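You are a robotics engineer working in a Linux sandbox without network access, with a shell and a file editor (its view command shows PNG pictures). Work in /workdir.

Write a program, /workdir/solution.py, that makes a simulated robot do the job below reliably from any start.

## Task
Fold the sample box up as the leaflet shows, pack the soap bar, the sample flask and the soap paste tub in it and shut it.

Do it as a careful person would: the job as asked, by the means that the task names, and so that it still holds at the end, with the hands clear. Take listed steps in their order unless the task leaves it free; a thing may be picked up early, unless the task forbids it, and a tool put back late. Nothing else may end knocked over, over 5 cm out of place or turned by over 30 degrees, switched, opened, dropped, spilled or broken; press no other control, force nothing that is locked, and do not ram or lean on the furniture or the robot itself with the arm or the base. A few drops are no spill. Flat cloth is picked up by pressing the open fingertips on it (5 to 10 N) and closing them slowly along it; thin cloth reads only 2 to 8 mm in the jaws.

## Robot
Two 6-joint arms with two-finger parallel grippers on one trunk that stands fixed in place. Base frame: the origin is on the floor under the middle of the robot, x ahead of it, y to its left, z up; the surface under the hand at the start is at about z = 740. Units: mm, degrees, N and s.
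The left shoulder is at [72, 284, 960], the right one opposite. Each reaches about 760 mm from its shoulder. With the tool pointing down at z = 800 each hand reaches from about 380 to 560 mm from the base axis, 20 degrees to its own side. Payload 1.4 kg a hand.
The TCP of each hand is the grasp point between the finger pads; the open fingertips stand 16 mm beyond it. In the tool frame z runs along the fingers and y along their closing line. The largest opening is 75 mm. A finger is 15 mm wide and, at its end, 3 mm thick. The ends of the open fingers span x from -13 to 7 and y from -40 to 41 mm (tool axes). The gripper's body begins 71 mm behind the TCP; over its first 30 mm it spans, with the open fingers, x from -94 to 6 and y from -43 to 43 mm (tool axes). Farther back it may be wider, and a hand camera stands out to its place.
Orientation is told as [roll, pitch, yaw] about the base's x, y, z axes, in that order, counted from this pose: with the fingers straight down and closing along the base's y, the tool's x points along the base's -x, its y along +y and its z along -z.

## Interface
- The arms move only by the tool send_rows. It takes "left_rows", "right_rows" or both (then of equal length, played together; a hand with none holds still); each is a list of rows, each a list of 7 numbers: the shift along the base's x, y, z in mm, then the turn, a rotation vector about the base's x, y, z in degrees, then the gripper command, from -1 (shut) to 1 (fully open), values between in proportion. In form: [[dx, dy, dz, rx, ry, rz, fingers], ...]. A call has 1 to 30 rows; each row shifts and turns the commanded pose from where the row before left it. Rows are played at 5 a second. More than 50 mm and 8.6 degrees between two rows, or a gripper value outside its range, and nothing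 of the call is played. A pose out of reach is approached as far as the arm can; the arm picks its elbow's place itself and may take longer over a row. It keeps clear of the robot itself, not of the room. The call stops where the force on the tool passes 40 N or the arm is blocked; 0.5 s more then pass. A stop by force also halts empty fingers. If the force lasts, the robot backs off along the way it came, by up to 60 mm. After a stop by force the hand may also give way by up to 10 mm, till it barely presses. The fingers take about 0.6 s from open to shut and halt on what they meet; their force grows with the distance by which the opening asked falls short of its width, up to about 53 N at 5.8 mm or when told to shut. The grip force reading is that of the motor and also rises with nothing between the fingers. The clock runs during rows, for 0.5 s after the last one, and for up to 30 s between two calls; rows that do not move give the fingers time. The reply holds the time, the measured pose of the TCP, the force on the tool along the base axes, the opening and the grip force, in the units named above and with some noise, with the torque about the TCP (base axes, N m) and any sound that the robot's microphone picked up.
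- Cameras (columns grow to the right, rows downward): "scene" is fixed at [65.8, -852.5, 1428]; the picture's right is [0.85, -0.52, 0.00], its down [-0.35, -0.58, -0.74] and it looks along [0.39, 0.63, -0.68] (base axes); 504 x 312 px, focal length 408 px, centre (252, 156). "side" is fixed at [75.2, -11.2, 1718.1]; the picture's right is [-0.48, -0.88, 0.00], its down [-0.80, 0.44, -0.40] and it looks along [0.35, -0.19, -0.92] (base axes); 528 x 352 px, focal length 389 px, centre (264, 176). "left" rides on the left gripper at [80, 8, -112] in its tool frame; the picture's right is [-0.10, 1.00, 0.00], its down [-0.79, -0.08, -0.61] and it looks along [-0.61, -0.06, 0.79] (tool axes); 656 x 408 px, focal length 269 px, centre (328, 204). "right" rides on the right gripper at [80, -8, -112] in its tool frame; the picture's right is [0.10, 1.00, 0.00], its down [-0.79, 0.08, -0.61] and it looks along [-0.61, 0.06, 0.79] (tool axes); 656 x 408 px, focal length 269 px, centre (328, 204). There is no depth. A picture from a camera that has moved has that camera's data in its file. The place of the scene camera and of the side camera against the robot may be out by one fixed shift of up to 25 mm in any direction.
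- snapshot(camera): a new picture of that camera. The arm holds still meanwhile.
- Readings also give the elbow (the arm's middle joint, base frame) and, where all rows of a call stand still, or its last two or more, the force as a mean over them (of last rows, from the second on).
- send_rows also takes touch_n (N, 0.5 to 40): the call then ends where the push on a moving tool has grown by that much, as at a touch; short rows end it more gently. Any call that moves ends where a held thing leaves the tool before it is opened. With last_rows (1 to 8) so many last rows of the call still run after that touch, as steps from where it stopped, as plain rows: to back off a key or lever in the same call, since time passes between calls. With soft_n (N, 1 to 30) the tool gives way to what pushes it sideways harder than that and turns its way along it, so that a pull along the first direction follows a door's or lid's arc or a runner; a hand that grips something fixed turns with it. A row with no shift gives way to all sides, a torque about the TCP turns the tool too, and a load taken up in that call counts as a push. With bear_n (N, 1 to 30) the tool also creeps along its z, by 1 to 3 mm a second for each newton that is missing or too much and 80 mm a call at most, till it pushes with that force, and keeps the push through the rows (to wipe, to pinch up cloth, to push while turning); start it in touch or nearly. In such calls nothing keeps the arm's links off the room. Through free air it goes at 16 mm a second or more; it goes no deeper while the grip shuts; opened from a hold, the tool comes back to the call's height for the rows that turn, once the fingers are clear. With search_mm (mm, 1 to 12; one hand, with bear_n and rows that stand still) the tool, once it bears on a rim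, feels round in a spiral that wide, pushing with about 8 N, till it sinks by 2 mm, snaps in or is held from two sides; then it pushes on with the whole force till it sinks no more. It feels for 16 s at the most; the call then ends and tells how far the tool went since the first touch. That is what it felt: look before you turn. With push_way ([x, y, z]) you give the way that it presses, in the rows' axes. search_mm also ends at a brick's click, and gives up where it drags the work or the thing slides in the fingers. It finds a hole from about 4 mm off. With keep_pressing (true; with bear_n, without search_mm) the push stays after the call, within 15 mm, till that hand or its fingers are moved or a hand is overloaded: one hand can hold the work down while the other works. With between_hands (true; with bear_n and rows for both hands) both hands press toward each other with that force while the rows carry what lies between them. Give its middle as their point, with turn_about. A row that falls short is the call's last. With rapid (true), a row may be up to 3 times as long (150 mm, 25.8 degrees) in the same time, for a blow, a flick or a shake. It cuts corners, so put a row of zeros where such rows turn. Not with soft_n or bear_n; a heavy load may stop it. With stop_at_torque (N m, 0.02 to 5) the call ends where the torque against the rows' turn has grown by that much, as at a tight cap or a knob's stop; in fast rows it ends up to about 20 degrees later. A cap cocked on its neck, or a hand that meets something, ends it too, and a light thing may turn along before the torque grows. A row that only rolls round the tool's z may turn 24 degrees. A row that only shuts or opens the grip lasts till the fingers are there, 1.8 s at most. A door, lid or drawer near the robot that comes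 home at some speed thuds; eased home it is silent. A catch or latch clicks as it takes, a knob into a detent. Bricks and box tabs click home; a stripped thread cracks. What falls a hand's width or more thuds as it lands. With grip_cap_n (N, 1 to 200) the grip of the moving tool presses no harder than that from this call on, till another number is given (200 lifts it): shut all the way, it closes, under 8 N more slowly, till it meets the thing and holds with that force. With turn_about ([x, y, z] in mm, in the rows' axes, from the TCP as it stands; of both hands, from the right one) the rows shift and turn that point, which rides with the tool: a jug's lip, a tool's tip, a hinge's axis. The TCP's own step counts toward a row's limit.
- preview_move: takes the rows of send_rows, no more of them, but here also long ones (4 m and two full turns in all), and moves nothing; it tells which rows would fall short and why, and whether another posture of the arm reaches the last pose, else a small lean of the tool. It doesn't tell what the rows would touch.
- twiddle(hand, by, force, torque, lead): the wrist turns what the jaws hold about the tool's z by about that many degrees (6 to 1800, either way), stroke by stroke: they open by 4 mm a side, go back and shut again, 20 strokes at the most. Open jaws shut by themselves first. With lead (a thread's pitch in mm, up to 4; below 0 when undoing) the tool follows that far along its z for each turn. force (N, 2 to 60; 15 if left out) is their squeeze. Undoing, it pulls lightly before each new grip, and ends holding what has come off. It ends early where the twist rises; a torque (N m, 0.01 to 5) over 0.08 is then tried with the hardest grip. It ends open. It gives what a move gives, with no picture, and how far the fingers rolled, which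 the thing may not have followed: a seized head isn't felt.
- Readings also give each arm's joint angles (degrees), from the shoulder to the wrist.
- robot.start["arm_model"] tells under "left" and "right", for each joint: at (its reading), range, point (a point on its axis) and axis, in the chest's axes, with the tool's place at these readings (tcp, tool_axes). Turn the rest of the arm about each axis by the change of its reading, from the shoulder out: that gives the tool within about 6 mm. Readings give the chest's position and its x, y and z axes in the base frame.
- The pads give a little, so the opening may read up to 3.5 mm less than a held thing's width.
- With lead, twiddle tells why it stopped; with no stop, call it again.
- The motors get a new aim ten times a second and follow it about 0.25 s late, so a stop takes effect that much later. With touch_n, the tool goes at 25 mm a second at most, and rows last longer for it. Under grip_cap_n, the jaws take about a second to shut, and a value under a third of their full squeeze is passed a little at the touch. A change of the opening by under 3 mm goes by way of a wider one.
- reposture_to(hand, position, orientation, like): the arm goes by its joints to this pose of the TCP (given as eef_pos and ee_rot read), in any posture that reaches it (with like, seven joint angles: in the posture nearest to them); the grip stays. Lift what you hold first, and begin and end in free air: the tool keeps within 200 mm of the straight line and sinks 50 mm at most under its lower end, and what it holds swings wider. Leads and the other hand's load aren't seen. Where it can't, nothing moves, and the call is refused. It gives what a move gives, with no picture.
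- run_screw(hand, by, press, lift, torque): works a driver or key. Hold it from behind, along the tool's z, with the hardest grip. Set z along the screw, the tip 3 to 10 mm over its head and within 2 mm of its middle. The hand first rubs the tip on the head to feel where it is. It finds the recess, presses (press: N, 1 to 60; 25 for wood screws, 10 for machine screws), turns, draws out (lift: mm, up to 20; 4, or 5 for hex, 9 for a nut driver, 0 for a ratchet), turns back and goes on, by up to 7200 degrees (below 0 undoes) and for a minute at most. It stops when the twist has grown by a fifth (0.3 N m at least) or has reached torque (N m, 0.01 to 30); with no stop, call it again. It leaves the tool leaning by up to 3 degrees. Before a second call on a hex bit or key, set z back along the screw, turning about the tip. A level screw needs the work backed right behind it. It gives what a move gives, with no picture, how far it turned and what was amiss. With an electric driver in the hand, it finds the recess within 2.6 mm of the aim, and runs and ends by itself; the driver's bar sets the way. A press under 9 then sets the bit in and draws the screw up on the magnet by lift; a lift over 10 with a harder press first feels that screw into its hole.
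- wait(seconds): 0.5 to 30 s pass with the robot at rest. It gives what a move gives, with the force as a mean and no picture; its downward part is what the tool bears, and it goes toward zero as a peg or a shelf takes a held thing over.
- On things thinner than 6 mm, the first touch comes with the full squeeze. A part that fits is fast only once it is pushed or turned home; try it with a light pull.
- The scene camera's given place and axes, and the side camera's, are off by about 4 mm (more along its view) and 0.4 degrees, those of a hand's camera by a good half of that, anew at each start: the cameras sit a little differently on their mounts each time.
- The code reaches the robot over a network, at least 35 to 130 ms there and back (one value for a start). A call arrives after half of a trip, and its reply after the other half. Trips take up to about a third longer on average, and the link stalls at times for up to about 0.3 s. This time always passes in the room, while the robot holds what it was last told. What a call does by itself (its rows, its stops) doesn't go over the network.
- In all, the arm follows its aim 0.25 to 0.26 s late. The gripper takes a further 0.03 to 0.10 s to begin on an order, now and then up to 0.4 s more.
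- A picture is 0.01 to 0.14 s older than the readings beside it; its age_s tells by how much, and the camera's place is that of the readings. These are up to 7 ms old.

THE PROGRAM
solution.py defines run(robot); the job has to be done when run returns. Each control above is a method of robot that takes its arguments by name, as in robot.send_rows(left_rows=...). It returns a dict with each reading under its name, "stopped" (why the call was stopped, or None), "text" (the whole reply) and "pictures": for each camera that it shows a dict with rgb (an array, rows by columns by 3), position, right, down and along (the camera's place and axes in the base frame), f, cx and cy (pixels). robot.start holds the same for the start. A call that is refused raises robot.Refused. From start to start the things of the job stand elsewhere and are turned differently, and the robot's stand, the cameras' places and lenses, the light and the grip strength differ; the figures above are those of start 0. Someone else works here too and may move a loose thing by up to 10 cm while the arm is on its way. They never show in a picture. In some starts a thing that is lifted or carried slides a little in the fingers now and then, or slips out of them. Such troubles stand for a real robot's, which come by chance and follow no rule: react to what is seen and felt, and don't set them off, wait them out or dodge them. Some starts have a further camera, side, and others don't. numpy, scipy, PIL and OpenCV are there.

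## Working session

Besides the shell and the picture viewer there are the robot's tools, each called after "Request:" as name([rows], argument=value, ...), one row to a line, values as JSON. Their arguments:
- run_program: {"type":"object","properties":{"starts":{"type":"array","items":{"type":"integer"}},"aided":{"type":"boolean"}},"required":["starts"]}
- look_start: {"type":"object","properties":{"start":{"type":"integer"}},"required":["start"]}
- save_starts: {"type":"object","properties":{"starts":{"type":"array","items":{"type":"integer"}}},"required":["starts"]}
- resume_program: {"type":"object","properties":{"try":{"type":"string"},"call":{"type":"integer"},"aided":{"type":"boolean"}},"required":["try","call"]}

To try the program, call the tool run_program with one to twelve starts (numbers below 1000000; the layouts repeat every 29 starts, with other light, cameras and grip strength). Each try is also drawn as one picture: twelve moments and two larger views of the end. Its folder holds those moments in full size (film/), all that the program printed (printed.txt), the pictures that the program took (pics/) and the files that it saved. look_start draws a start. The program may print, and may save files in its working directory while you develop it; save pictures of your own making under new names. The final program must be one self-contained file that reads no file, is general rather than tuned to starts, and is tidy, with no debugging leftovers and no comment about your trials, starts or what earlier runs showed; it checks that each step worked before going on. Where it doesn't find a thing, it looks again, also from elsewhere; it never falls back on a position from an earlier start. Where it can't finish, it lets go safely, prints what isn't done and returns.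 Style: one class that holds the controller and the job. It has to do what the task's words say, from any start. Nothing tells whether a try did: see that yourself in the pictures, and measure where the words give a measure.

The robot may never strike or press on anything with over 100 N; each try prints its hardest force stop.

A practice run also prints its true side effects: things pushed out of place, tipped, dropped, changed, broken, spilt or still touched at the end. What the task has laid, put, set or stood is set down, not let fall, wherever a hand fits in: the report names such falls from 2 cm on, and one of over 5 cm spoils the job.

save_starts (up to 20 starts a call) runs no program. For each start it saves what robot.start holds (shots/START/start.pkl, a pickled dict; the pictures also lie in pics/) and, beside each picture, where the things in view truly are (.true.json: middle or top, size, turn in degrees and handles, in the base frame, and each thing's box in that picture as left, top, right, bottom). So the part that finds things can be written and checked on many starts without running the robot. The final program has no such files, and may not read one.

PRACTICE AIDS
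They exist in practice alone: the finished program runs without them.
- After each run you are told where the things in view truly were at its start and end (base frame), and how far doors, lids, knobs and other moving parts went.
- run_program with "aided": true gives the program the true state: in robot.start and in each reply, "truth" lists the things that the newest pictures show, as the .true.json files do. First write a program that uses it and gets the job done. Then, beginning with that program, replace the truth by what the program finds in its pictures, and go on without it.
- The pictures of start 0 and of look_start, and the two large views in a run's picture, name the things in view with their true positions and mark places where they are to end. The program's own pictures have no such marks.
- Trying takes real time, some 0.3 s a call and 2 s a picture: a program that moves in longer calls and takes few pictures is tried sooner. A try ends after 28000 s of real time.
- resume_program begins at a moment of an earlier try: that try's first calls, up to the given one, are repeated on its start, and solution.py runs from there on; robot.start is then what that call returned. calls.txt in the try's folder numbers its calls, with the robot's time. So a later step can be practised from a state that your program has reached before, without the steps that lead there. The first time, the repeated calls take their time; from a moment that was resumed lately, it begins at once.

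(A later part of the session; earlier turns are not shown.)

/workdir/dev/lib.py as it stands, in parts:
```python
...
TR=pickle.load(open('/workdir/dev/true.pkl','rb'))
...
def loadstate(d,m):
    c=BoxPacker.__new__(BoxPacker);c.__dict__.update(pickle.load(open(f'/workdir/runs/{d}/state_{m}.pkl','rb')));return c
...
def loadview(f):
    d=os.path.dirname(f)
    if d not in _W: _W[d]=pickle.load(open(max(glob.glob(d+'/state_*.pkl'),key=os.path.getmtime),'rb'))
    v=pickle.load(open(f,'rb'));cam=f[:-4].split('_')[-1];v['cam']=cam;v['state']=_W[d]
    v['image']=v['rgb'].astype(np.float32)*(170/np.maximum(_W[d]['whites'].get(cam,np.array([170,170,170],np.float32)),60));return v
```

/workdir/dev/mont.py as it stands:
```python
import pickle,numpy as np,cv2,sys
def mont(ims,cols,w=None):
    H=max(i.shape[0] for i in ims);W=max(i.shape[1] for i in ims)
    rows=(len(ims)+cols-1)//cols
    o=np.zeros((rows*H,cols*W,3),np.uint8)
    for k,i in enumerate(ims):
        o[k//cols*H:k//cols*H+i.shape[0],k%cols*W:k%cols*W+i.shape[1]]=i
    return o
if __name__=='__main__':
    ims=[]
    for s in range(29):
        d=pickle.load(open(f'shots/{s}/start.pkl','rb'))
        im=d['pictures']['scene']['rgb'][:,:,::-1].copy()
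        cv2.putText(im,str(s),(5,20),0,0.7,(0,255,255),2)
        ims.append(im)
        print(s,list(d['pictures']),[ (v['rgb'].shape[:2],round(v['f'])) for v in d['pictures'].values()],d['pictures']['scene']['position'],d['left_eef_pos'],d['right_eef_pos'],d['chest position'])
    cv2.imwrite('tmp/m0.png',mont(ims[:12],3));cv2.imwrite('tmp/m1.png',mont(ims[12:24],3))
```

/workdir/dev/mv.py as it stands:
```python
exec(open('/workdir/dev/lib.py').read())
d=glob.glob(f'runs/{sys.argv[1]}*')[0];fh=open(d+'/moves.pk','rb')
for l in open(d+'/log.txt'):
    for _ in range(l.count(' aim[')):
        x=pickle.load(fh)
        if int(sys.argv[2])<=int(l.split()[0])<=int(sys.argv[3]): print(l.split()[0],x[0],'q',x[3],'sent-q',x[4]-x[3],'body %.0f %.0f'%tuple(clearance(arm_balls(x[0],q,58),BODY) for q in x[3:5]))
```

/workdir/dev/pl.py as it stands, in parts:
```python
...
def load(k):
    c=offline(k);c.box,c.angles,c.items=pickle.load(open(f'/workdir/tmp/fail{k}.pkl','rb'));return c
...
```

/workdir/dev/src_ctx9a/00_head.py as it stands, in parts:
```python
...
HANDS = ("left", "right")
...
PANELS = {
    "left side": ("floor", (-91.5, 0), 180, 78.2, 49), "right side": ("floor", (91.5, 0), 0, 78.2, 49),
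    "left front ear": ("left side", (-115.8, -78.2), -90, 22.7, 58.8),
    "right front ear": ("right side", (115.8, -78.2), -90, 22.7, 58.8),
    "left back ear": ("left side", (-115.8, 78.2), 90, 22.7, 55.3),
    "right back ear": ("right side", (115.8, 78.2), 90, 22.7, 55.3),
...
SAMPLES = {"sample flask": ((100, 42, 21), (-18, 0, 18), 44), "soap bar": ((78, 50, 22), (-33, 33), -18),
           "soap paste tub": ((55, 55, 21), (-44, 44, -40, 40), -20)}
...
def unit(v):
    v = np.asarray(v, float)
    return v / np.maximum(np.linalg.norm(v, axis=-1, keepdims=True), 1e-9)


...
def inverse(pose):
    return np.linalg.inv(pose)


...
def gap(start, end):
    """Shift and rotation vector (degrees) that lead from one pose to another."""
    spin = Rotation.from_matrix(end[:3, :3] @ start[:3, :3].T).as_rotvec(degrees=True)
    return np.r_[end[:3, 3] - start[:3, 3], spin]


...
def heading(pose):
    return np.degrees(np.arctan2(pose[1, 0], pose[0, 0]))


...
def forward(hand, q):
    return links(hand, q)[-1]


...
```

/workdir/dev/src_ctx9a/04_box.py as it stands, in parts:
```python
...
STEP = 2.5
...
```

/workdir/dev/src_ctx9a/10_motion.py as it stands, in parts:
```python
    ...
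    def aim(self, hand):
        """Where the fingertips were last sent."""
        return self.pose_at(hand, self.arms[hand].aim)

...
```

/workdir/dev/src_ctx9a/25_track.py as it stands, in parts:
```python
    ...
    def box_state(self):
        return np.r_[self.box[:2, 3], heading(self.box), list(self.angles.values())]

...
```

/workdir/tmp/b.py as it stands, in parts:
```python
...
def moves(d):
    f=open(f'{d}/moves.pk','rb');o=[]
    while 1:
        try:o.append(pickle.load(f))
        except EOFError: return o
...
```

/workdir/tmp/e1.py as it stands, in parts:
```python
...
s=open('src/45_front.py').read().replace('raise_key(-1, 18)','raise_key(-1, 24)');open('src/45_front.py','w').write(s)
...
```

```bash
cd /workdir; W=210 dev/st 087_start52 6 9 | grep -v ' w7[45]\.\|sure' | grep -v ' 3[01][0-9]\] e' | cut -c1-190 | head -75
```

```text
== STEP 6 fold the right front ear in
223  R[4 -42 31] e[-3.8 3.7 -1.6] F[1 0 1] w0.2 g39
 vis chk [-1.4 0.5 -0.1]
225  R[4 -42 12] e[-0.9 4.3 2.5] F[-6 2 2] w0.2 g39
226  R[4 -42 12] e[1. -1.1 1.5] F[-5 1 2] w0.2 g40
227  R[4 -42 6] e[-1.4 -0.6 -1.8] F[-7 2 6] w0.2 g39
228  R[4 -42 6] e[-2.2 -0. -3.5] F[-9 2 10] w0.2 g39
229  R[4 -42 6] e[-3.1 0.6 -5.] F[-4 3 14] w0.2 g39
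230  L[95 -115 74] e[-1.1 6.5 -0.6] F[0 -1 2] w35.7 g0
 vis chk [0.5 -0.5 -0.]
232  L[93 -115 34] e[-1.1 5. 1.2] F[0 0 2] w35.7 g0
233  L[93 -115 34] e[0.3 1.9 -1.] F[-1 3 1] w35.7 g0
234  L[93 -115 34] e[0. 1.4 -0.9] F[-1 4 2] w2.2 g52 Rfe=-0 Rs=87
235  L[60 -94 36] e[0.9 1.5 -1.5] F[-1 3 4] w2.0 g52 Rfe=64
237  L[70 -107 35] e[1. 1.9 -1.5] F[1 -5 1] w2.3 g52 Rfe=40 Rs=88 box(261 276 741 y81 t0)
238  L[70 -107 35] e[1. 1.2 -1.2] F[2 -3 -3] w2.3 g52 Rfe=39
239  L[70 -107 35] e[1.3 1.4 -1.2] F[0 -4 -1] w29.9 g0 Rfe=37 Rs=83
240  L[72 -107 75] e[0.3 2.4 1.5] F[-1 -1 -3] w29.9 g0
241  R[2 -41 6] e[3.3 -2.3 1.6] F[-2 1 1] w0.2 g39
243  R[-20 -41 32] e[3.8 -2.1 3.1] F[6 -1 -2] w0.2 g39 Rfe=36
 vis obs 3s [-2.1 0.1 -0.3]
MARK 6 call 249
== STEP 7 fold the right front ear in
251  R[4 -42 31] e[-3.6 5.6 -3.7] F[0 -1 2] w0.2 g39
 vis chk [-1.6 0.3 -0.1]
253  R[4 -42 12] e[-4.5 5.4 -2.7] F[-3 0 2] w0.2 g40
254  R[4 -42 12] e[-1.6 2.1 -0.3] F[-5 2 1] w0.2 g39
255  R[4 -42 6] e[-1.9 2. -1.7] F[-6 3 5] w0.2 g39 box(262 278 741 y81 t0)
256  R[4 -42 6] e[-3. 3. -3.3] F[-4 2 9] w0.2 g40
259  R[3 -38 6] e[0. 0. 0.] F[-1 -1 1] w0.2 g40
!! failed the arm could not press there
261  R[-19 -39 32] e[0.7 1.9 1.] F[6 -1 -2] w0.2 g39
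 vis obs 2s [-1.2 0.2 -0.2] Ls=86(83)
MARK 7 call 267
== STEP 8 fold the right front ear in
269  R[-41 -47 32] e[-1.2 6.4 -4.8] F[0 0 2] w0.2 g40
 vis chk [-1.3 0.7 -0.1]
271  R[-41 -47 13] e[1.6 5.7 1.3] F[1 1 2] w0.2 g40
272  R[-41 -47 13] e[2.7 3.5 1.1] F[0 0 2] w0.2 g39
273  R[-41 -47 13] e[-1. -0.5 -0.3] F[-2 2 2] w0.2 g39
274  R[-41 -47 7] e[-2.8 0.3 -0.4] F[-2 2 8] w0.2 g39
275  R[-41 -47 7] e[-3.6 0.8 -1.7] F[0 2 13] w0.2 g39
276  R[-41 -47 7] e[-5. 1.3 -3.6] F[-1 2 16] w0.2 g39
277  L[74 -108 76] e[-2.1 0.8 -3.] F[0 1 3] w36.0 g0
 vis chk [2.5 -0.3 -0.]
279  L[72 -108 36] e[-2.1 1.2 -1.7] F[0 -2 2] w36.0 g0
280  L[72 -108 36] e[-0.9 -0.6 0.7] F[0 -2 -3] w36.0 g0
281  L[72 -108 36] e[-0.2 -1.3 1.8] F[-1 -3 1] w3.5 g47 Rfe=39 Rs=82
282  L[75 -46 36] e[-5.9 -21. 5.] F[0 1 10] w3.3 g44 Rfe=130 Rs=77 box(271 287 741 y73 t0)
284  L[56 -78 37] e[2. -15.7 4.9] F[2 -7 4] w3.0 g44 Rfe=83 box(269 287 741 y74 t0)
285  L[56 -78 37] e[1.5 -16.8 6.3] F[0 -5 1] w3.0 g43 Rfe=82
286  L[56 -78 37] e[1.6 -11.2 5.7] F[0 -2 0] w29.8 g0 Rfe=79
287  L[58 -78 77] e[-1.5 -5.5 3.1] F[-1 -1 -3] w29.8 g0
288  R[-45 -46 7] e[1.5 0.8 0.6] F[0 1 5] w0.2 g39
290  R[-63 -36 32] e[2.4 -2.5 2.6] F[5 -1 -2] w0.2 g40 Ls=79 box(269 286 741 y74 t0)
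 vis obs 3s [-0.6 -0.3 -0.8] Rs=81(77)
MARK 8 call 295
== STEP 9 fold the right front ear in
296  R[-41 37 32] e[-3.4 4.1 -0.6] F[-7 1 1] w0.2 g39
 vis chk [-0.6 2.9 -0.6]
298  R[-41 37 13] e[-0.4 1.9 3.2] F[0 -1 2] w0.2 g39
299  R[-41 37 13] e[-1. 1.4 -1.7] F[-7 0 1] w0.2 g39
300  R[-41 37 7] e[-2.8 1.7 -0.4] F[-4 1 6] w0.2 g40
301  R[-41 37 7] e[-3.5 1.1 -1.8] F[-8 1 11] w0.2 g40
302  R[-41 37 7] e[-4.5 1.6 -3.9] F[-7 -1 16] w0.2 g39
303  L[59 -85 77] e[-3.3 0.7 -2.] F[0 -1 1] w35.9 g0
 vis chk [1.6 1.8 -0.9]
305  L[57 -85 37] e[-3.6 0.3 2.1] F[-1 1 5] w35.9 g0 Rs=78
306  L[57 -85 37] e[-0.8 0.7 1.7] F[-3 1 4] w35.9 g0 Rs=74
307  L[57 -85 37] e[1.2 -0.8 1.1] F[-1 0 4] w2.7 g49 Rfe=80 Rs=71 box(269 287 741 y74 t0) fw=0
308  L[75 -46 36] e[-8.4 -20.1 1.1] F[0 6 6] w5.4 g52 Rfe=130 Rs=65 box(279 288 741 y66 t0)
310  L[56 -78 37] e[4. -7.5 1.] F[2 -7 5] w2.6 g48 Rfe=89 Rs=70 box(274 293 741 y70 t0)
311  L[56 -78 37] e[3.5 -8.6 2.] F[4 -5 1] w2.6 g48 Rfe=87
312  L[56 -78 37] e[2. -4.9 1.5] F[1 -2 -1] w30.4 g0 Rfe=79 box(274 293 741 y71 t0)
313  L[58 -78 77] e[-0.1 -1.3 -1.] F[0 0 -3] w30.4 g0
```

View /workdir/runs/087_start52/film/07_919s.png

```text
The path /workdir/runs/087_start52/film/07_919s.png does not exist. Please provide a valid path.
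```

```bash
cd /workdir; ls runs/087_start52/film; grep -n "stop" runs/087_start{52,31,41}/log.txt | grep -v "held thing" | cut -c1-260; for r in 52 31 41; do python3 dev/ears.py 087_start$r 2>&1 | head -20; done; cat dev/ears.py
```

```text
00_0s.png
01_46s.png
02_91s.png
03_146s.png
04_213s.png
05_325s.png
06_440s.png
07_576s.png
08_656s.png
09_774s.png
10_869s.png
11_959s.png
runs/087_start52/log.txt:341:257 stop in row 2 (right hand): the arm was blocked (hand on something outside); the commanded pose is now the measured one w74.8 g0 w0.2 g39 
runs/087_start31/log.txt:453:330 stop in row 2 (right hand): the arm was blocked (hand on something outside); the commanded pose is now the measured one w74.4 g0 w0.0 g38 
runs/087_start41/log.txt:81:49 stop in row 11 (left hand): the force on the tool passed its limit at 40 N (the readings are from after the stop); the commanded pose is now the measured one w44.0 g0 w75.1 g0 Rs=11 box(283 279 741 y76 t0)
runs/087_start41/log.txt:231:161 stop in row 2 (right hand): the arm was blocked (hand on something outside); the commanded pose is now the measured one w74.8 g0 w0.0 g39 
52 lf 85>50 y0; lf 125>75 y0; lf 150>90 y0; rf 64>36 y0; rf 0>0 y0; rf 130>79 y-7; rf 130>79 y-4; rf 129>79 y-4
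31 lf 84>49 y0; lf 125>74 y0; lf 150>90 y0; rf 0>0 y0; rf 64>37 y0; rf 0>0 y0; rf 44>37 y0; rf 0>0 y0
41 lf 0>0 y0; lf 85>50 y0; lf 150>90 y0; rf 83>49 y0; rf 129>77 y-8; rf 130>79 y-5; rf 132>80 y-4
import sys,glob,re
for d in sorted(sum((glob.glob(f'/workdir/runs/{a}*') for a in sys.argv[1:]),[])):
    o=[];S=open(d+'/log.txt').read().split('== STEP ');b=re.findall(r'box\((-?\d+) (-?\d+) \d+ y(-?\d+)',S[0])[-1]
    for st in S[1:]:
        if '  way' in st:
            B=re.findall(r'box\((-?\d+) (-?\d+) \d+ y(-?\d+)',st.split('  way')[0]);b=B[-1] if B else b
        B=re.findall(r'box\((-?\d+) (-?\d+) \d+ y(-?\d+)',st);e=B[-1] if B else b
        nm=''.join(x[0] for x in st.split('\n')[0].split()[1:] if x not in('the','fold'))
        dd=[int(y)-int(x) for x,y in zip(b,e)]
        if nm.endswith('ei'):
            A=[int(a) for a in re.findall(nm[0].upper()+nm[1:3]+r'=(-?\d+)',st)] or [0];o.append('%s %d>%d y%d'%(nm[:2],max(A),A[-1],dd[2]))
        elif abs(dd[2])>3 or max(map(abs,dd))>15: o.append('%s%s'%(nm,dd))
        b=e
    print(d[-2:],'; '.join(o))
```

```bash
cd /workdir; python3 dev/mv.py 087_start52 253 257;python3 dev/mv.py 087_start52 281 285; cat > tmp/a.py <<'E'
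exec(open('/workdir/dev/lib.py').read())
c=loadstate('087_start52',8);c.robot=None
print(gap(np.eye(4),c.table),c.box_state(),gap(np.eye(4),inverse(c.table)@c.box))
for n in c.items: print(n,c.items[n][:3,3])
E
python3 tmp/a.py; cat dev/flow.py; cat dev/fs
```

```text
253 right q [ 68.2  59.2  75.9   5.6  79.  -68.4] sent-q [ 0.1  1.7 -0.3 -1.5 -0.7 -0.6] body 4 2
254 right q [ 67.7  59.3  75.8   4.8  79.2 -68.4] sent-q [-0.4  2.  -1.7 -1.1  0.7  0.9] body 10 15
255 right q [ 67.7  60.4  75.1   4.6  79.3 -67.9] sent-q [-0.4  2.9 -0.2  1.1  0.4  0.8] body 11 12
256 right q [ 67.7  60.4  75.3   4.6  79.3 -67.8] sent-q [-0.5  4.6  0.7  4.7  0.2  1.3] body 10 12
281 left q [-30.   22.2 141.3   6.7  61.7 106.8] sent-q [-0.7 -0.8 -0.6  0.6 -0.9 -1.4] body 38 38
282 left q [-15.2  49.4  90.4  65.5  82.6   9.6] sent-q [ 1.6  2.9  0.3 -1.8  5.7 -6.3] body 32 34
284 left q [-26.3  39.2 109.7  45.7  65.6  49.2] sent-q [-1.2  0.3  1.8 -1.5  2.7  0.3] body 27 27
285 left q [-26.4  39.2 109.6  45.9  65.1  49.9] sent-q [-1.1 -0.4  1.6  0.7  1.  -0.5] body 27 27
[224. 588. 740.   0.   0.  90.] [268.8 283.7  72.9  79.7  80.6  90.6  79.   -0.   -0.6  -0.    0.    0.1   0.1   0.    0.    0.    0. ] [-304.3  -44.8    0.     0.     0.   -17.1]
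sample flask [649.2 337.9 750.5]
soap bar [608.3 229.5 751. ]
soap paste tub [580.5 485.  750.5]
# offline planning of the whole flow: python3 dev/flow.py k k k
import os;os.environ["OMP_NUM_THREADS"]=os.environ["OPENBLAS_NUM_THREADS"]="1"
exec(open('/workdir/dev/lib.py').read())
from multiprocessing import Pool
class Fake(BoxPacker):
    def play(s,tracks,**k):
        names=[sys._getframe(i).f_code.co_name for i in (1,2,3,4)]
        for h,t in tracks.items():
            m=min(leeway(q) for q,*_ in t)
            if m<0: s.out.append('LEE%d(%s)'%(m,[f for f in names if f not in('go','move','follow','grip')][0]))
            a=s.arms[h];a.aim,a.width,a.push=t[-1]
            if 'lift' in names: s.reading[h+'_gripper_force']=19;s.reading[h+'_width']=a.width+18 if names[0]=='grip' else s.reading[h+'_width']
            else: s.reading[h+'_width']=a.width+(9 if 'roll_front' in names else 40 if len(a.load) or k.get('grip_cap_n')==40 else 0)
        return True
    def true_joints(s,h): return s.arms[h].aim
    def note(s,r): pass
    def look(s,c): pass
    def survey(s): pass
    def observe(s,*a): pass
    def check_box(s,w): pass
    def find_sample(s,n): pass
    def track_sample(s,*v): return True
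    def check_card(s,h): pass
    def check_sample(s,*a): pass
    def prepare(s,*a,**k):
        w=super().prepare(*a,**k);s.out.append('%s%.1f'%(w.hand[0],w.cost));return w
    def transfer(s,n,w): s.out.append('%s%.1f'%(w.hand[0],w.cost));super().transfer(n,w)
    def slide_box(s,t):
        s.out.append('>(%d,%d,%d)'%tuple(gap(np.eye(4),inverse(s.table)@t[-1])[[0,1,5]].round()));super().slide_box(t)
    def attempt(s,words,method,arguments):
        s.out.append('| '+(SH.get(method.args[0],method.args[0][-3:]) if hasattr(method,'args') else method.__name__))
        try: method()
        except InterruptedError as e: s.out.append('FAIL '+str(e));raise
        s.withdraw()
def f(k):
    c=offline(k);c.__class__=Fake;c.out=[];c.clicks=2;c.robot.wait=lambda **k:0;t=time.time()
    try: c.work()
    except InterruptedError: pickle.dump((c.box,c.angles,c.items),open(f'/workdir/tmp/fail{k}.pkl','wb'))
    return '%d (%d) %.0fs '%(k,TB[k][2],time.time()-t)+' '.join(c.out)
if __name__=='__main__':
  with Pool(2) as p:
    for l in p.imap(f,[int(a) for a in sys.argv[1:]] or range(29)): print(l,flush=True)
#!/bin/bash
cd /workdir; timeout 570 python3 dev/flow.py "$@" 2>&1| grep -v "^The box" > tmp/flow.txt; awk '{n=gsub(/>\(/,">("); s=$0; if (s ~ /FAIL|LEE|Not |Error/) print "\n",$1,$2,$3,n,substr(s,length(s)-130); else printf "%s ok(%d %s) ", $1,n,$3}' tmp/flow.txt
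```

View /workdir/runs/087_start52/film/08_656s.png

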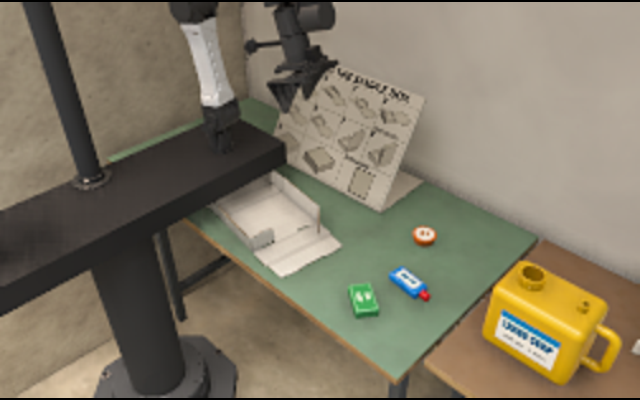

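```bash
cd /workdir; cat > tmp/a.py <<'E'
exec(open('/workdir/dev/lib.py').read())
import re
# for every ear twist of run 087: finger clearance to the side at the end, and the angle reached
for d in sorted(glob.glob('runs/087*')):
    fh=open(d+'/moves.pk','rb');step=None;out=[]
    for l in open(d+'/log.txt'):
        if l.startswith('== STEP'): step=l.split()[2];name=' '.join(l.split()[5:8])
        for _ in range(l.count(' aim[')):
            x=pickle.load(fh)
            m=re.search(r'[LR][fb]e=(\d+)',l)
            if step and 'ear' in name and x[1]=='follow' and m and int(m.group(1))>126:
                a=np.array(re.search(r'aim\[(.*?)\]',l).group(1).split(),float);e=np.array(re.search(r' e\[(.*?)\]',l).group(1).split(),float)
                c=loadstate(d[5:],step);P=inverse(c.box)@forward(x[0],x[3]);cr=np.r_[91.5*np.sign(a[0]),78.2*np.sign(PANELS[name][1][1]),a[2]];u=unit(cr-a)
                out.append('%s(lean%d rear%d e%d)'%(m.group(1),np.degrees(np.arcsin(-P[:3,2]@u)),np.sign(-P[:3,0]@u),np.linalg.norm(e)))
    print(d[-2:],*out)
E
python3 tmp/a.py
```

```text
30 150(lean12 rear-1 e1) 145(lean13 rear1 e2) 149(lean2 rear-1 e5) 149(lean-39 rear1 e4)
31 150(lean30 rear-1 e5)
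32 150(lean24 rear-1 e2) 148(lean0 rear1 e3) 150(lean2 rear-1 e10) 133(lean12 rear1 e17) 138(lean10 rear1 e10)
33 150(lean-27 rear-1 e1) 149(lean1 rear1 e2) 148(lean15 rear-1 e3) 147(lean-19 rear1 e4)
35 150(lean13 rear-1 e3) 146(lean2 rear1 e8) 149(lean19 rear-1 e4) 149(lean-40 rear1 e4)
37 150(lean13 rear-1 e3) 127(lean17 rear1 e26) 132(lean17 rear1 e24) 145(lean11 rear1 e6) 150(lean11 rear-1 e3) 148(lean21 rear-1 e2)
41 150(lean33 rear-1 e5) 129(lean25 rear1 e22) 130(lean16 rear1 e27) 132(lean15 rear1 e25)
47 150(lean2 rear-1 e5) 149(lean-1 rear1 e2) 150(lean9 rear-1 e2) 128(lean21 rear1 e20) 135(lean22 rear1 e17)
48 149(lean8 rear-1 e3) 149(lean3 rear1 e4) 150(lean20 rear-1 e3) 148(lean1 rear1 e3)
52 150(lean32 rear-1 e4) 130(lean24 rear1 e22) 130(lean25 rear1 e21) 129(lean15 rear1 e27)
54 150(lean12 rear-1 e2) 138(lean8 rear1 e11)
68 150(lean4 rear-1 e5) 142(lean9 rear1 e3) 148(lean10 rear-1 e4) 134(lean6 rear1 e15)
```

```bash
cd /workdir; W=170 dev/st 087_start41 1 4 | grep -v ' w7[45]\.\|sure' | head -40; python3 dev/lift2.py 087 | tail -70 | cut -c1-150 | grep -i "slip\|!!"; cat dev/lift2.py
```

```text
== STEP 1 fold the right side up
 way left cost 0.96 base [91.5 -50. 1.4] z [0. 0. -1.] x [-0. 1. 0.]
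40  L[116 -50 25] e[-0.8 2.9 -1.7] F[-1 0 2] w66.8 g0
 vis chk [1.1 -0.6 0.1]
42  L[116 -50 7] e[0.2 0.8 -0.4] F[-1 -1 2] w66.8 g0
43  L[116 -50 1] e[-0. 1.4 -0.5] F[-1 1 6] w66.8 g0
44  L[116 -50 1] e[0.2 1.6 -0.8] F[-3 1 9] w66.7 g0
45  L[116 -50 1] e[0.2 1.7 -1.3] F[-2 1 13] w66.8 g0
46  L[116 -50 1] e[1.7 1.2 -1.6] F[0 0 13] w53.2 g1 box(283 280 741 y76 t0)
47  L[116 -50 -2] e[1.4 1.3 0.2] F[2 1 27] w52.7 g0 box(283 280 742 y76 t0)
48  L[116 -50 -2] e[0.9 1.3 0.3] F[4 0 28] w51.5 g15
51  L[115 -48 14] e[0. 0. 0.] F[-1 -1 1] w45.1 g0
53  L[115 -48 14] e[3.2 0.4 2.2] F[0 -1 1] w51.7 g0
!! failed the card slipped out of the fingers
55  L[102 -48 36] e[3.4 -0.5 2.6] F[0 0 -3] w51.8 g0 box(283 279 742 y76 t0)
56  L[61 3 311] e[1.5 2. 4.2] F[-1 0 -1] w51.8 g0
 vis obs 2s [0.8 -1.1 0.5] Rs=16(11)
MARK 1 call 60
== STEP 2 fold the left side up
!! failed no arm can get at it
 vis obs 3s [1.5 1.4 0.3] Rs=15(11)
MARK 2 call 69
== STEP 3 fold the left side up
!! failed no arm can get at it
 vis obs 11s [1.1 -0.1 0.3]
MARK 3 call 82
== STEP 4 fold the right side up
 way left cost 0.40 base [91.5 -50. 1.4] z [0. 0. -1.] x [-0. 1. 0.]
83  L[118 -50 25] e[-1.3 3.7 -2.] F[0 -1 1] w66.9 g0
 vis chk [1. -0.4 0.5]
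85  L[118 -50 7] e[-0.6 1. 0.7] F[-1 0 1] w66.9 g0
86  L[118 -50 1] e[0. 0.6 -0.5] F[0 0 7] w66.9 g0
87  L[118 -50 1] e[0.1 0.6 -0.8] F[-1 0 9] w66.7 g0
88  L[118 -50 1] e[0. 0.6 -1.2] F[-2 1 12] w66.6 g0
89  L[118 -50 1] e[1.2 0.2 -1.7] F[1 0 13] w53.3 g3 box(284 281 741 y77 t0)
90  L[118 -50 -2] e[0.2 2.6 -0.4] F[4 -1 28] w52.6 g0 box(284 281 742 y77 t0)
91  L[118 -50 -2] e[-1.6 1.9 -0.2] F[4 0 28] w47.8 g14
92  L[111 -50 13] e[-3.6 0.5 2.2] F[-2 3 30] w44.4 g14 Rs=60 box(284 281 742 y76 t0)
94  L[111 -50 13] e[-1.1 0.8 3.9] F[-1 1 28] w49.5 g0 Rs=33 box(284 282 742 y76 t0)
95  L[120 -50 2] e[0.7 1.8 -1.5] F[-1 2 6] w51.0 g0 Rs=29
exec(open('dev/lib.py').read())
import re
def moves(d):
    f=open(f'{d}/moves.pk','rb');o=[]
    while 1:
        try:o.append(pickle.load(f))
        except EOFError: return o
for d in sorted(glob.glob(f'runs/{sys.argv[1]}_*')):
    M=moves(d);L=[]
    step=chk=''
    for l in open(d+'/log.txt'):
        if 'STEP' in l: step=''.join(w[0] for w in l.split()[3:] if w not in('fold','the'))
        if 'vis chk' in l: chk=l.split('chk')[1].strip()
        for m in re.finditer(r'[LR] aim\[(.*?)\] e\[(.*?)\] F\[(.*?)\] w(\S+) g(\S+)',l): L.append((step,*[np.array(m[i].split(),float) for i in(1,2,3)],float(m[4]),float(m[5]),chk if step else ''))
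    assert len(L)==len(M)
    for i,m in enumerate(M):
        if abs(m[6][2]+PRESS)<.5 and abs(abs(m[6][4])-12)<.1 and m[1]=='move':
            h=m[0];o=np.sign(-m[6][4])
            def tilt(m):
                q=m[3];A,B=forward(h,q+m[7]),forward(h,q);return np.degrees(o*(B[2,1]-A[2,1]))
            ln={'su':49,'iw':45.8,'wu':39,'fi':40.1}[L[i][0][-2:]]
            ok=L[i+3][4]>ln-5 or L[i+4][4]>ln-3
            A=forward(h,m[3])
            print(d[-2:],'%4s'%L[i][0],h[0],'ok ' if ok else 'BAD','tilt %.1f %.1f %.1f %.1f'%tuple(tilt(M[j]) for j in(i-1,i,i+1,i+2)),'Fz %d %d'%(L[i][3][2],L[i+1][3][2]),'ez %.1f %.1f'%(L[i-1][2][2],L[i][2][2]),'w %.1f g%d %.1f'%(L[i+1][4]-ln,L[i+1][5],L[i+2][4]-ln),'p%d'%np.degrees(np.arcsin(A[2,0])),'far%.1f'%(o*A[:2,1]@unit(A[:2,3]-(60,300*SIGN[h]))),re.sub(' +',' ',L[i][6]))
```

```bash
cd /workdir; python3 dev/lift2.py 087 | cut -c1-110 | awk '/BAD/{print} !/BAD/{n++} END{print n" ok"}'; python3 dev/lift2.py 087 | grep -v BAD | cut -c1-110 | awk 'NR%3==0'
```

```text
32  rsu l BAD tilt 0.3 -0.1 -0.1 -1.4 Fz 21 21 ez -1.3 -0.7 w 3.0 g16 -19.9 p-2 far0.9 [0.2 3.3 0.1]
32  ciw l BAD tilt -1.4 -2.9 -2.8 -1.0 Fz 30 29 ez -2.9 -5.8 w 5.4 g17 -14.2 p-26 far0.4 [-2.5 -1. 0.3]
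33  rsu r BAD tilt 0.2 -0.2 -0.1 -2.0 Fz 22 20 ez -3.3 -0.8 w 3.7 g16 -23.1 p-2 far0.8 [ 1.6 -0.9 -0.1]
33 llwu r BAD tilt 0.6 0.0 0.1 -0.8 Fz 25 25 ez -3.3 -1.5 w 5.6 g15 -21.6 p-29 far-0.2 [-0.3 0.3 -0.4]
33 rlwu r BAD tilt 0.2 -0.4 0.1 0.1 Fz 21 20 ez -5.2 -2.0 w -0.1 g16 -23.5 p-20 far0.6 [ 2.3 1.5 -0.6]
48  ciw r BAD tilt 0.1 -0.0 -0.0 -4.0 Fz 27 26 ez -3.5 -3.5 w 3.7 g16 -23.7 p-13 far-0.2 [-1.7 -0.8 0.6]
48  lfi l BAD tilt -0.2 -0.7 0.2 -0.5 Fz 22 21 ez -2.4 -1.0 w -1.2 g16 -23.1 p-17 far0.7 [ 0.2 -1.9 -0.1]
45 ok
30  ciw r ok  tilt -0.0 -1.1 -1.1 -1.6 Fz 28 29 ez -3.2 -3.1 w 5.1 g15 -6.1 p-20 far0.2 [-0.7 -1.1 -0.1]
30  lfi l ok  tilt -0.1 0.4 0.5 -0.2 Fz 27 27 ez -1.5 1.2 w 4.7 g16 -3.0 p2 far-0.9 [-1.3 1.4 0.4]
32  rsu l ok  tilt 0.2 -0.1 -0.6 -1.3 Fz 20 20 ez -1.2 -0.8 w -2.8 g14 -3.7 p-2 far0.9 [0.5 4.8 0.5]
33  rsu r ok  tilt -0.1 -0.2 -0.3 -1.6 Fz 21 20 ez -3.7 -0.3 w 3.6 g13 -3.7 p-2 far0.8 [ 1.9 -0.6 -0.9]
33 llwu r ok  tilt 0.3 -0.2 -0.1 -0.1 Fz 24 24 ez -3.6 -1.6 w 3.4 g12 -2.0 p-30 far-0.2 [-1.3 1.4 -0.3]
35  rsu l ok  tilt 0.2 -0.4 -0.4 -0.2 Fz 28 28 ez -2.2 -0.9 w 3.0 g16 -4.2 p-6 far0.4 [ 1. -1.6 -0.1]
37  rsu l ok  tilt 0.3 -0.4 -0.2 -0.4 Fz 28 28 ez -1.3 -0.4 w 2.2 g16 -4.0 p0 far0.3 [ 1.3 -0.9 0.2]
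37 llwu l ok  tilt 0.0 -0.6 -0.2 -0.4 Fz 26 27 ez -3.4 -0.4 w 4.4 g15 -2.8 p20 far0.6 [1.4 1.5 0.4]
41  rsu l ok  tilt 0.3 -0.5 -0.3 0.0 Fz 27 28 ez -1.6 0.2 w 2.5 g15 -3.9 p0 far0.4 [ 1.1 -0.6 0.1]
47  lsu l ok  tilt 0.2 0.0 0.0 -0.8 Fz 26 27 ez -2.2 -0.8 w 2.3 g15 -4.2 p-13 far-0.1 [-1.6 -1.5 -0.2]
48  rsu l ok  tilt 0.1 0.1 0.9 -0.7 Fz 21 20 ez 1.0 0.5 w -1.3 g16 -4.4 p-9 far0.8 [ 0.2 -0. -0.1]
48 llwu r ok  tilt 0.1 -0.4 -0.3 0.3 Fz 20 20 ez -1.6 -0.3 w 3.5 g16 -1.9 p-5 far0.5 [-0.6 1. 0.8]
52  rsu l ok  tilt 0.3 -0.2 -0.1 -0.5 Fz 28 28 ez -2.0 -0.2 w 1.8 g16 -4.4 p7 far0.5 [ 0.8 -0.9 -0.3]
54  lsu l ok  tilt 0.2 -0.0 -0.0 0.1 Fz 28 28 ez -2.0 -1.0 w 0.7 g17 -3.9 p-11 far0.3 [-0.4 -0.7 -0.6]
68  ciw l ok  tilt -0.4 -1.3 -1.0 -1.3 Fz 24 25 ez -0.5 -1.1 w 4.4 g17 -4.5 p-21 far0.7 [ 0.1 -0.4 -0.6]
```

```bash
cd /workdir; W=170 dev/st 087_start30 20 22 | grep -v ' w7[45]\.\|sure' | grep -v ' 3[01][0-9]\] e' | head -60
```

```text
== STEP 20 pack the soap bar
 sample soap bar 1.00 [1.5 -1.5 0.]
 way right cost 2.14 base [188.6 -93.5 0.] z [0. 0.5 -0.9] x [-0.1 -0.9 -0.5]
746  R[287 -68 41] e[-5.6 2.7 -0.6] F[-5 -1 1] w69.5 g0
 chks soap bar 0.78 [1.5 -1.5 0.] [-2.7 -2. 0.] [-1.5 -0.6 0.]
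748  R[284 -67 31] e[-3.5 1.7 0.9] F[5 1 1] w69.5 g0
749  R[284 -67 31] e[-2.8 0.6 -0.7] F[-2 1 1] w69.5 g0
750  R[284 -67 31] e[1.8 1.2 3.8] F[-9 -2 2] w69.5 g0
751  R[284 -67 31] e[0.2 0.6 0.5] F[-9 -1 0] w69.5 g0
752  R[284 -67 6] e[2.2 0.8 4.3] F[-1 1 2] w69.5 g0
753  R[284 -67 6] e[0.3 -0.1 -0.5] F[0 0 2] w69.5 g0
754  R[284 -67 6] e[0.7 -0.6 -1.7] F[0 0 3] w49.4 g36 bar(604 -63 751 y46 t0)
755  R[284 -67 26] e[-3.5 -2.6 -8.6] F[3 1 -3] w49.4 g36 bar(600 -64 764 y46 t1)
756  R[189 -90 26] e[-7.8 -5.1 -10.9] F[3 2 -2] w49.4 g35 bar(506 -99 762 y89 t2)
757  R[189 -90 26] e[2.3 -0.8 -1.3] F[3 0 -3] w49.4 g35 bar(516 -95 772 y90 t0)
758  R[189 -90 26] e[3.5 -0.3 3.5] F[6 1 -2] w49.4 g36 bar(518 -94 777 y90 t1)
759  R[189 -90 26] e[-2.3 -1.9 -0.3] F[0 0 1] w49.4 g35 bar(512 -97 773 y90 t1)
760  R[189 -90 16] e[-2.6 -1.8 -1.8] F[0 -1 1] w49.4 g35 bar(511 -97 761 y89 t1)
761  R[189 -90 16] e[-0.2 -0.9 -2.] F[-3 -2 0] w49.4 g36 bar(514 -96 760 y89 t0)
762  R[189 -90 16] e[-1.6 -0.6 -2.2] F[-4 -2 -1] w49.4 g35 bar(512 -96 760 y89 t1)
763  R[189 -90 16] e[-0.3 -0.4 0.6] F[-5 -2 0] w49.4 g36 bar(514 -95 763 y89 t0)
764  R[189 -90 6] e[-2.8 0.8 -2.2] F[1 0 6] w49.4 g35 bar(511 -94 751 y90 t1)
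765  R[189 -90 6] e[-2.3 1.3 -1.4] F[2 -1 4] w49.4 g36
766  R[189 -90 6] e[-4.3 1.9 -1.] F[2 -1 3] w60.4 g0 bar(511 -94 751 y90 t0)
767  R[189 -90 61] e[-1.2 2.7 -1.3] F[0 -1 -2] w60.8 g0
 vis obs 3s [-1.8 -1.8 -0.5]
MARK 20 call 776
== STEP 21 pack the soap bar
 sample soap bar 1.00 [-1.4 -0.8 0.]
 way right cost 1.03 base [33. -18. 2.8] z [0. 0. -1.] x [-1. 0. 0.]
780  R[186 -94 40] e[3.2 2.4 0.] F[-7 -3 1] w69.4 g0
 chks soap bar 1.00 [-1.4 -0.8 0.] [-1.5 -1.7 0.] [-1.5 -1.5 0.]
782  R[186 -95 30] e[-5.5 -1.2 -11.2] F[0 0 0] w69.4 g0
783  R[186 -95 30] e[0.5 0.1 -0.1] F[5 2 -1] w69.4 g0
784  R[186 -95 5] e[0.4 0.4 1.4] F[0 0 2] w69.4 g0
785  R[186 -95 5] e[0.5 0.6 -1.2] F[-2 0 3] w49.8 g35
786  R[186 -95 25] e[1.8 -0.3 -2.] F[-2 -1 -3] w49.8 g36 bar(513 -93 770 y90 t0)
789  R[130 -67 90] e[0. 0. 0.] F[0 0 1] w0.0 g46
790  R[130 -67 90] e[0.2 -0. 0.2] F[0 0 -1] w0.0 g46
791  R[130 -67 90] e[0.4 -0.4 0.2] F[1 0 0] w10.9 g0
792  R[130 -67 145] e[1.3 0.9 2.3] F[-7 -3 -2] w10.9 g0
 vis obs 3s [-1.5 -0.2 -0.5] bar[43. -11. 0.]
MARK 21 call 801
== STEP 22 pack the soap bar
 sample soap bar 0.81 [0.5 -2.4 0.]
 sample soap bar 0.78 [0.6 -1.3 0.]
 way left cost 1.63 base [188.5 -94.8 0.] z [0. -0.7 -0.7] x [0.1 0.7 -0.7]
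810  L[147 -82 45] e[0.1 -0.6 -2.6] F[-6 4 0] w70.0 g0
 chks soap bar 0.50 [0.6 -1.3 0.] [-5.8 -55.3 0.] [0.6 -1.3 0.]
!! failed it is not where it was
 vis obs 3s [-1.7 -0.4 -0.4]
MARK 22 call 820
```

```bash
cd /workdir; cat src/04s_samples.py; grep -n "chks\|stop" runs/087_start30/log.txt | tail -6 | cut -c1-250; python3 - <<'E'
exec(open('/workdir/dev/lib.py').read())
v=loadview('runs/087_start30/v811_left.pkl');cv2.imwrite('tmp/a.png',v['rgb'][...,::-1]);print(v['T']['soap bar'])
E
sed -n 1,45p src/20_calib.py
```

```text
def sample_corners(name):
    """Points that span a sample, from its middle."""
    length, width, height = SAMPLES[name][0]
    radius = 6 if length > width else width / 2
    ring = (radius - 0.6) * COMPASS + np.sign(COMPASS) * (length / 2 - radius, width / 2 - radius, 0)
    points = np.r_[ring + (height / 2 - 2) * EZ, ring - (height / 2 - 2) * EZ]
    if name == "sample flask":
        return np.r_[np.minimum(points, 28), 9.5 * COMPASS[:, ::-1] + length / 2 * EX]
    return points


def sample_patches(name, view, table):
    """The pixels of the largest patches on the table that have a sample's colours."""
    hue, saturation, value = np.moveaxis(cv2.cvtColor(cv2.GaussianBlur(view["image"], (0, 0), 0.6), cv2.COLOR_RGB2HSV), -1, 0)
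    mask = np.any([(np.abs((hue - middle + 180) % 360 - 180) < spread) & (saturation > least) & (saturation * value > 65 * least)
                   for middle, spread, least in HUES[name]], 0)
    _, labels, sizes, centres = cv2.connectedComponentsWithStats(cv2.dilate(np.uint8(mask), np.ones((5, 5))))
    spots = unproject(view, view["pose"], centres, TABLE + 12)
    rays = view["pose"][:3, 3] - spots
    likely = ((block_distance(spots, (table, (*MAT.min(0), -99), (*MAT.max(0), 99))) < 5) & (sizes[:, 4] > 90)
              & (unit(rays)[:, 2] > np.where(np.linalg.norm(rays, axis=1) < 240, 0.15, 0.42)))
    return [np.argwhere(mask & (labels == i))[:, ::-1] for i in np.argsort(-sizes[:, 4]) if i and likely[i]][:3]


def fit_sample(name, view, patch):
    """The pose in which a sample's silhouette spans a patch of its colours, and the share of the silhouette that then fits."""
    reaches, corners = patch @ COMPASS[:, :2].T, sample_corners(name)
    clear = sample(view["covered"], patch[reaches.argmax(0)] + 3 * COMPASS[:, :2], 1) == 0
    middle = unproject(view, view["pose"], patch.mean(0), TABLE + 12)
    scale = 0.6 + 2 * view["f"] / np.linalg.norm(view["pose"][:3, 3] - middle)

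    def pose(x, yaw, height):
        return on_table(*(middle[:2] + x[:2]), yaw + x[2]) @ shift(0, 0, SAMPLES[name][0][2] / 2 + height)

    def misfit(x, *start):
        lack = (project(view, view["pose"], carry(pose(x, *start), corners)) @ COMPASS[:, :2].T).max(0) - reaches.max(0) - 0.8
        return np.r_[np.where(clear, lack, np.minimum(lack, 0)) / scale, x / 30]

    fits = [(least_squares(misfit, np.zeros(3), args=start, loss="cauchy", max_nfev=15), start) for start in zip(*grid(range(0, 360, 60), (0, 24)))]
    fit, start = min(fits, key=lambda fit: fit[0].cost * (1 + fit[1][1] / 12))
    return pose(fit.x, *start), np.mean(clear & (np.abs(fit.fun[:-3]) < 1.2))


922:  chks sample flask 1.00 [ 0.7 -2.7  0.5] [-1.6 -2.2  0.5] [-1.5 -2.5  0.5]
960:  chks soap bar 0.78 [ 1.5 -1.5  0. ] [-2.7 -2.   0. ] [-1.5 -0.6  0. ]
1003:  chks soap bar 1.00 [-1.4 -0.8  0. ] [-1.5 -1.7  0. ] [-1.5 -1.5  0. ]
1009:787 stop in row 9 (right hand): the held thing left the tool; the commanded pose is now the measured one w74.9 g0 w10.9 g0 bar(470 -78 751 y76 t0)
1040:  chks soap bar 0.50 [ 0.6 -1.3  0. ] [ -5.8 -55.3   0. ] [ 0.6 -1.3  0. ]
1064:  chks soap bar 0.50 [-0.3 -1.3  0. ] [ -0.7 -49.5   0. ] [-0.3 -1.3  0. ]
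{'name': 'soap bar', 'centre': [470.0, -78.0, 751.0], 'size': [78.0, 50.0, 22.0], 'yaw': 76.0, 'tilt': 0, 'foot_top_z': [740.0, 762.0]}
    # ---- the cameras

    def look(self, camera):
        """A new picture, with the camera's pose as well as it is known."""
        view = dict(self.robot.snapshot(camera=camera)["pictures"][camera])
        if camera in HANDS:
            view["pose"] = self.tip(camera) @ self.arms[camera].mount
        else:
            view["pose"] = frame(np.c_[view["right"], view["down"], view["along"]], view["position"] + self.scene_shift)
        image = view["rgb"].astype(np.float32)
        if camera not in self.whites and self.box is not None:
            x, y = grid(range(-80, 81, 10), range(-120, 121, 10))
            colours = sample(image, project(view, view["pose"], carry(self.box, np.c_[x, y, 0 * x])), 0)
            self.whites[camera] = np.median(colours[colours[:, 0] >= np.percentile(colours[:, 0], 70)], 0)
        white = self.whites.get(camera, np.median(image[image.min(2) >= np.percentile(image.min(2), 80)], 0))
        view["image"] = image * (170 / np.maximum(white, 60))
        find_edges(view, finger_mask(view, self.arms[camera].mount, self.reading[camera + "_width"]) if camera in HANDS else 0)
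        return view

    def find_mount(self, hand, views):
        """Finds how a camera sits on its hand from the silhouettes of the open fingers."""
        shade = np.log(np.max([view["rgb"].max(2) for view in views], 0).astype(np.float32) + 5)
        ends = [(a * (1, side, 1), b * (1, side, 1), side) for side in (1, -1) for a, b in zip(FINGER, FINGER[1:])]
        points = np.array([a + (b - a) * t - TIP * EZ for a, b, _ in ends for t in np.linspace(0.2, 0.8, 6)])
        ways = np.repeat([unit(b - a) * side for a, b, side in ends], 6, 0)
        mount = self.arms[hand].mount

        def pixels(step, where=points):
            return project(views[0], nudge(mount, step), where)

        normals = unit(pixels(np.zeros(6), points + ways) - pixels(np.zeros(6)))[:, ::-1] * (-1, 1)
        trials = np.c_[np.mgrid[-8:9, -7:8, -8:9].reshape(3, -1).T, np.zeros((17 * 15 * 17, 3))]
        spots = project(views[0], mount, points - trials[:, None, :3])
        contrast = sample(shade, spots + 2 * normals, 0) - sample(shade, spots - 2 * normals, 0)
        step = trials[np.clip(contrast, -0.4, 0.4).sum(1).argmax()]
        across = np.arange(-3, 3.1, 0.5)
        for _ in range(3):
            values = np.exp(sample(shade, pixels(step)[:, None] + across[:, None] * normals[:, None], 0))
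            rise = np.clip(np.diff(values), 1e-3, None) ** 2
            found = pixels(step) + normals * (rise @ (across[1:] - 0.25) / rise.sum(1))[:, None]
            trust = np.clip((values[:, -1] / values[:, 0] - 1.2) * 2, 0, 1)
            step = least_squares(lambda s: np.r_[trust * ((pixels(s) - found) * normals).sum(1), s / (3, 3, 3, .1, .1, .1)],
                                 step, loss="soft_l1", f_scale=0.5).x
        self.arms[hand].mount = nudge(mount, step)
```

View /workdir/tmp/a.png

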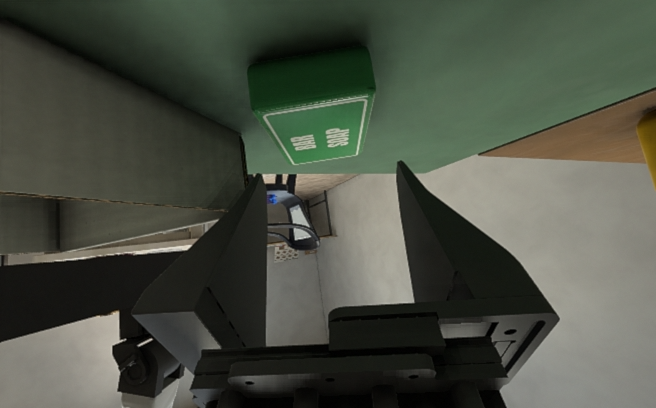

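```bash
cd /workdir; cat > tmp/a.py <<'E'
exec(open('/workdir/dev/lib.py').read())
c=loadstate('087_start48',20);c.robot=None
print(gap(np.eye(4),c.table),c.box_state())
for n in c.items: print(n,c.items[n][:3,3],heading(c.items[n]),c.T[n]['centre'],c.T[n]['yaw'])
for h in HANDS: print(gap(np.eye(4),c.arms[h].stand),c.arms[h].error[:6])
o=[]
for k in range(29):
    T=TR[k][3]
    for n in SAMPLES:
        if n in T:
            p=np.array(T[n]['centre'][:2]);d=[np.linalg.norm(p-(60,300*s)) for s in (1,-1)];s=(1,-1)[np.argmin(d)];r=p-(60,300*s)
            if min(d)>610: o.append((round(min(d)),round(max(d)),k,n[-3:],round((T[n]['yaw']-np.degrees(np.arctan2(r[1],r[0]))+180)%360-180)))
print(*sorted(o)[::-1])
E
python3 tmp/a.py
```

```text
[595. 385. 740.   0.   0.  46.] [ 371.5  245.6 -153.6   89.5   89.5   89.5   89.5   88.4   87.    89.5   89.5   89.5   24.7   -0.2   59.9   96.9   96.5]
sample flask [719.6  25.8 750.5] -178.45032197220522 [717.0, 26.0, 750.0] -179.0
soap bar [ 537.  -101.1  751. ] -20.178422590961336 [526.0, -97.0, 751.0] -21.0
soap paste tub [599.8  -7.  750.5] -123.36528127527261 [593.0, -3.0, 750.0] 114.0
[18.1 -6.5 -1.2 -0.2 -1.2 -0. ] [ 0.   0.7  0.1 -1.3  0.4  1.3]
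[-1.2 -8.3 -5.8 -0.  -0.7  0.1] [ 0.1 -0.2 -0.2 -4.1 -0.8 -2.9]
(712, 733, 19, 'ask', -156) (696, 766, 11, 'ask', 10) (692, 781, 6, 'tub', 103) (692, 756, 14, 'ask', -2) (689, 723, 20, 'ask', -28) (684, 788, 9, 'tub', 25) (653, 820, 25, 'tub', -113) (653, 820, 13, 'tub', -80) (649, 654, 24, 'tub', 138) (645, 752, 7, 'ask', 179) (644, 819, 27, 'bar', 152) (641, 689, 18, 'tub', 37) (636, 666, 6, 'ask', -100) (634, 790, 18, 'ask', 9) (631, 795, 21, 'ask', -156) (631, 743, 11, 'bar', -56) (630, 688, 9, 'ask', 86) (630, 671, 15, 'tub', -18) (630, 641, 14, 'bar', 24) (626, 666, 16, 'bar', -119) (623, 674, 20, 'tub', 54) (622, 985, 5, 'tub', -112) (622, 738, 8, 'tub', 131) (621, 901, 27, 'tub', 81) (612, 714, 28, 'ask', 42) (610, 613, 19, 'tub', 85)
```

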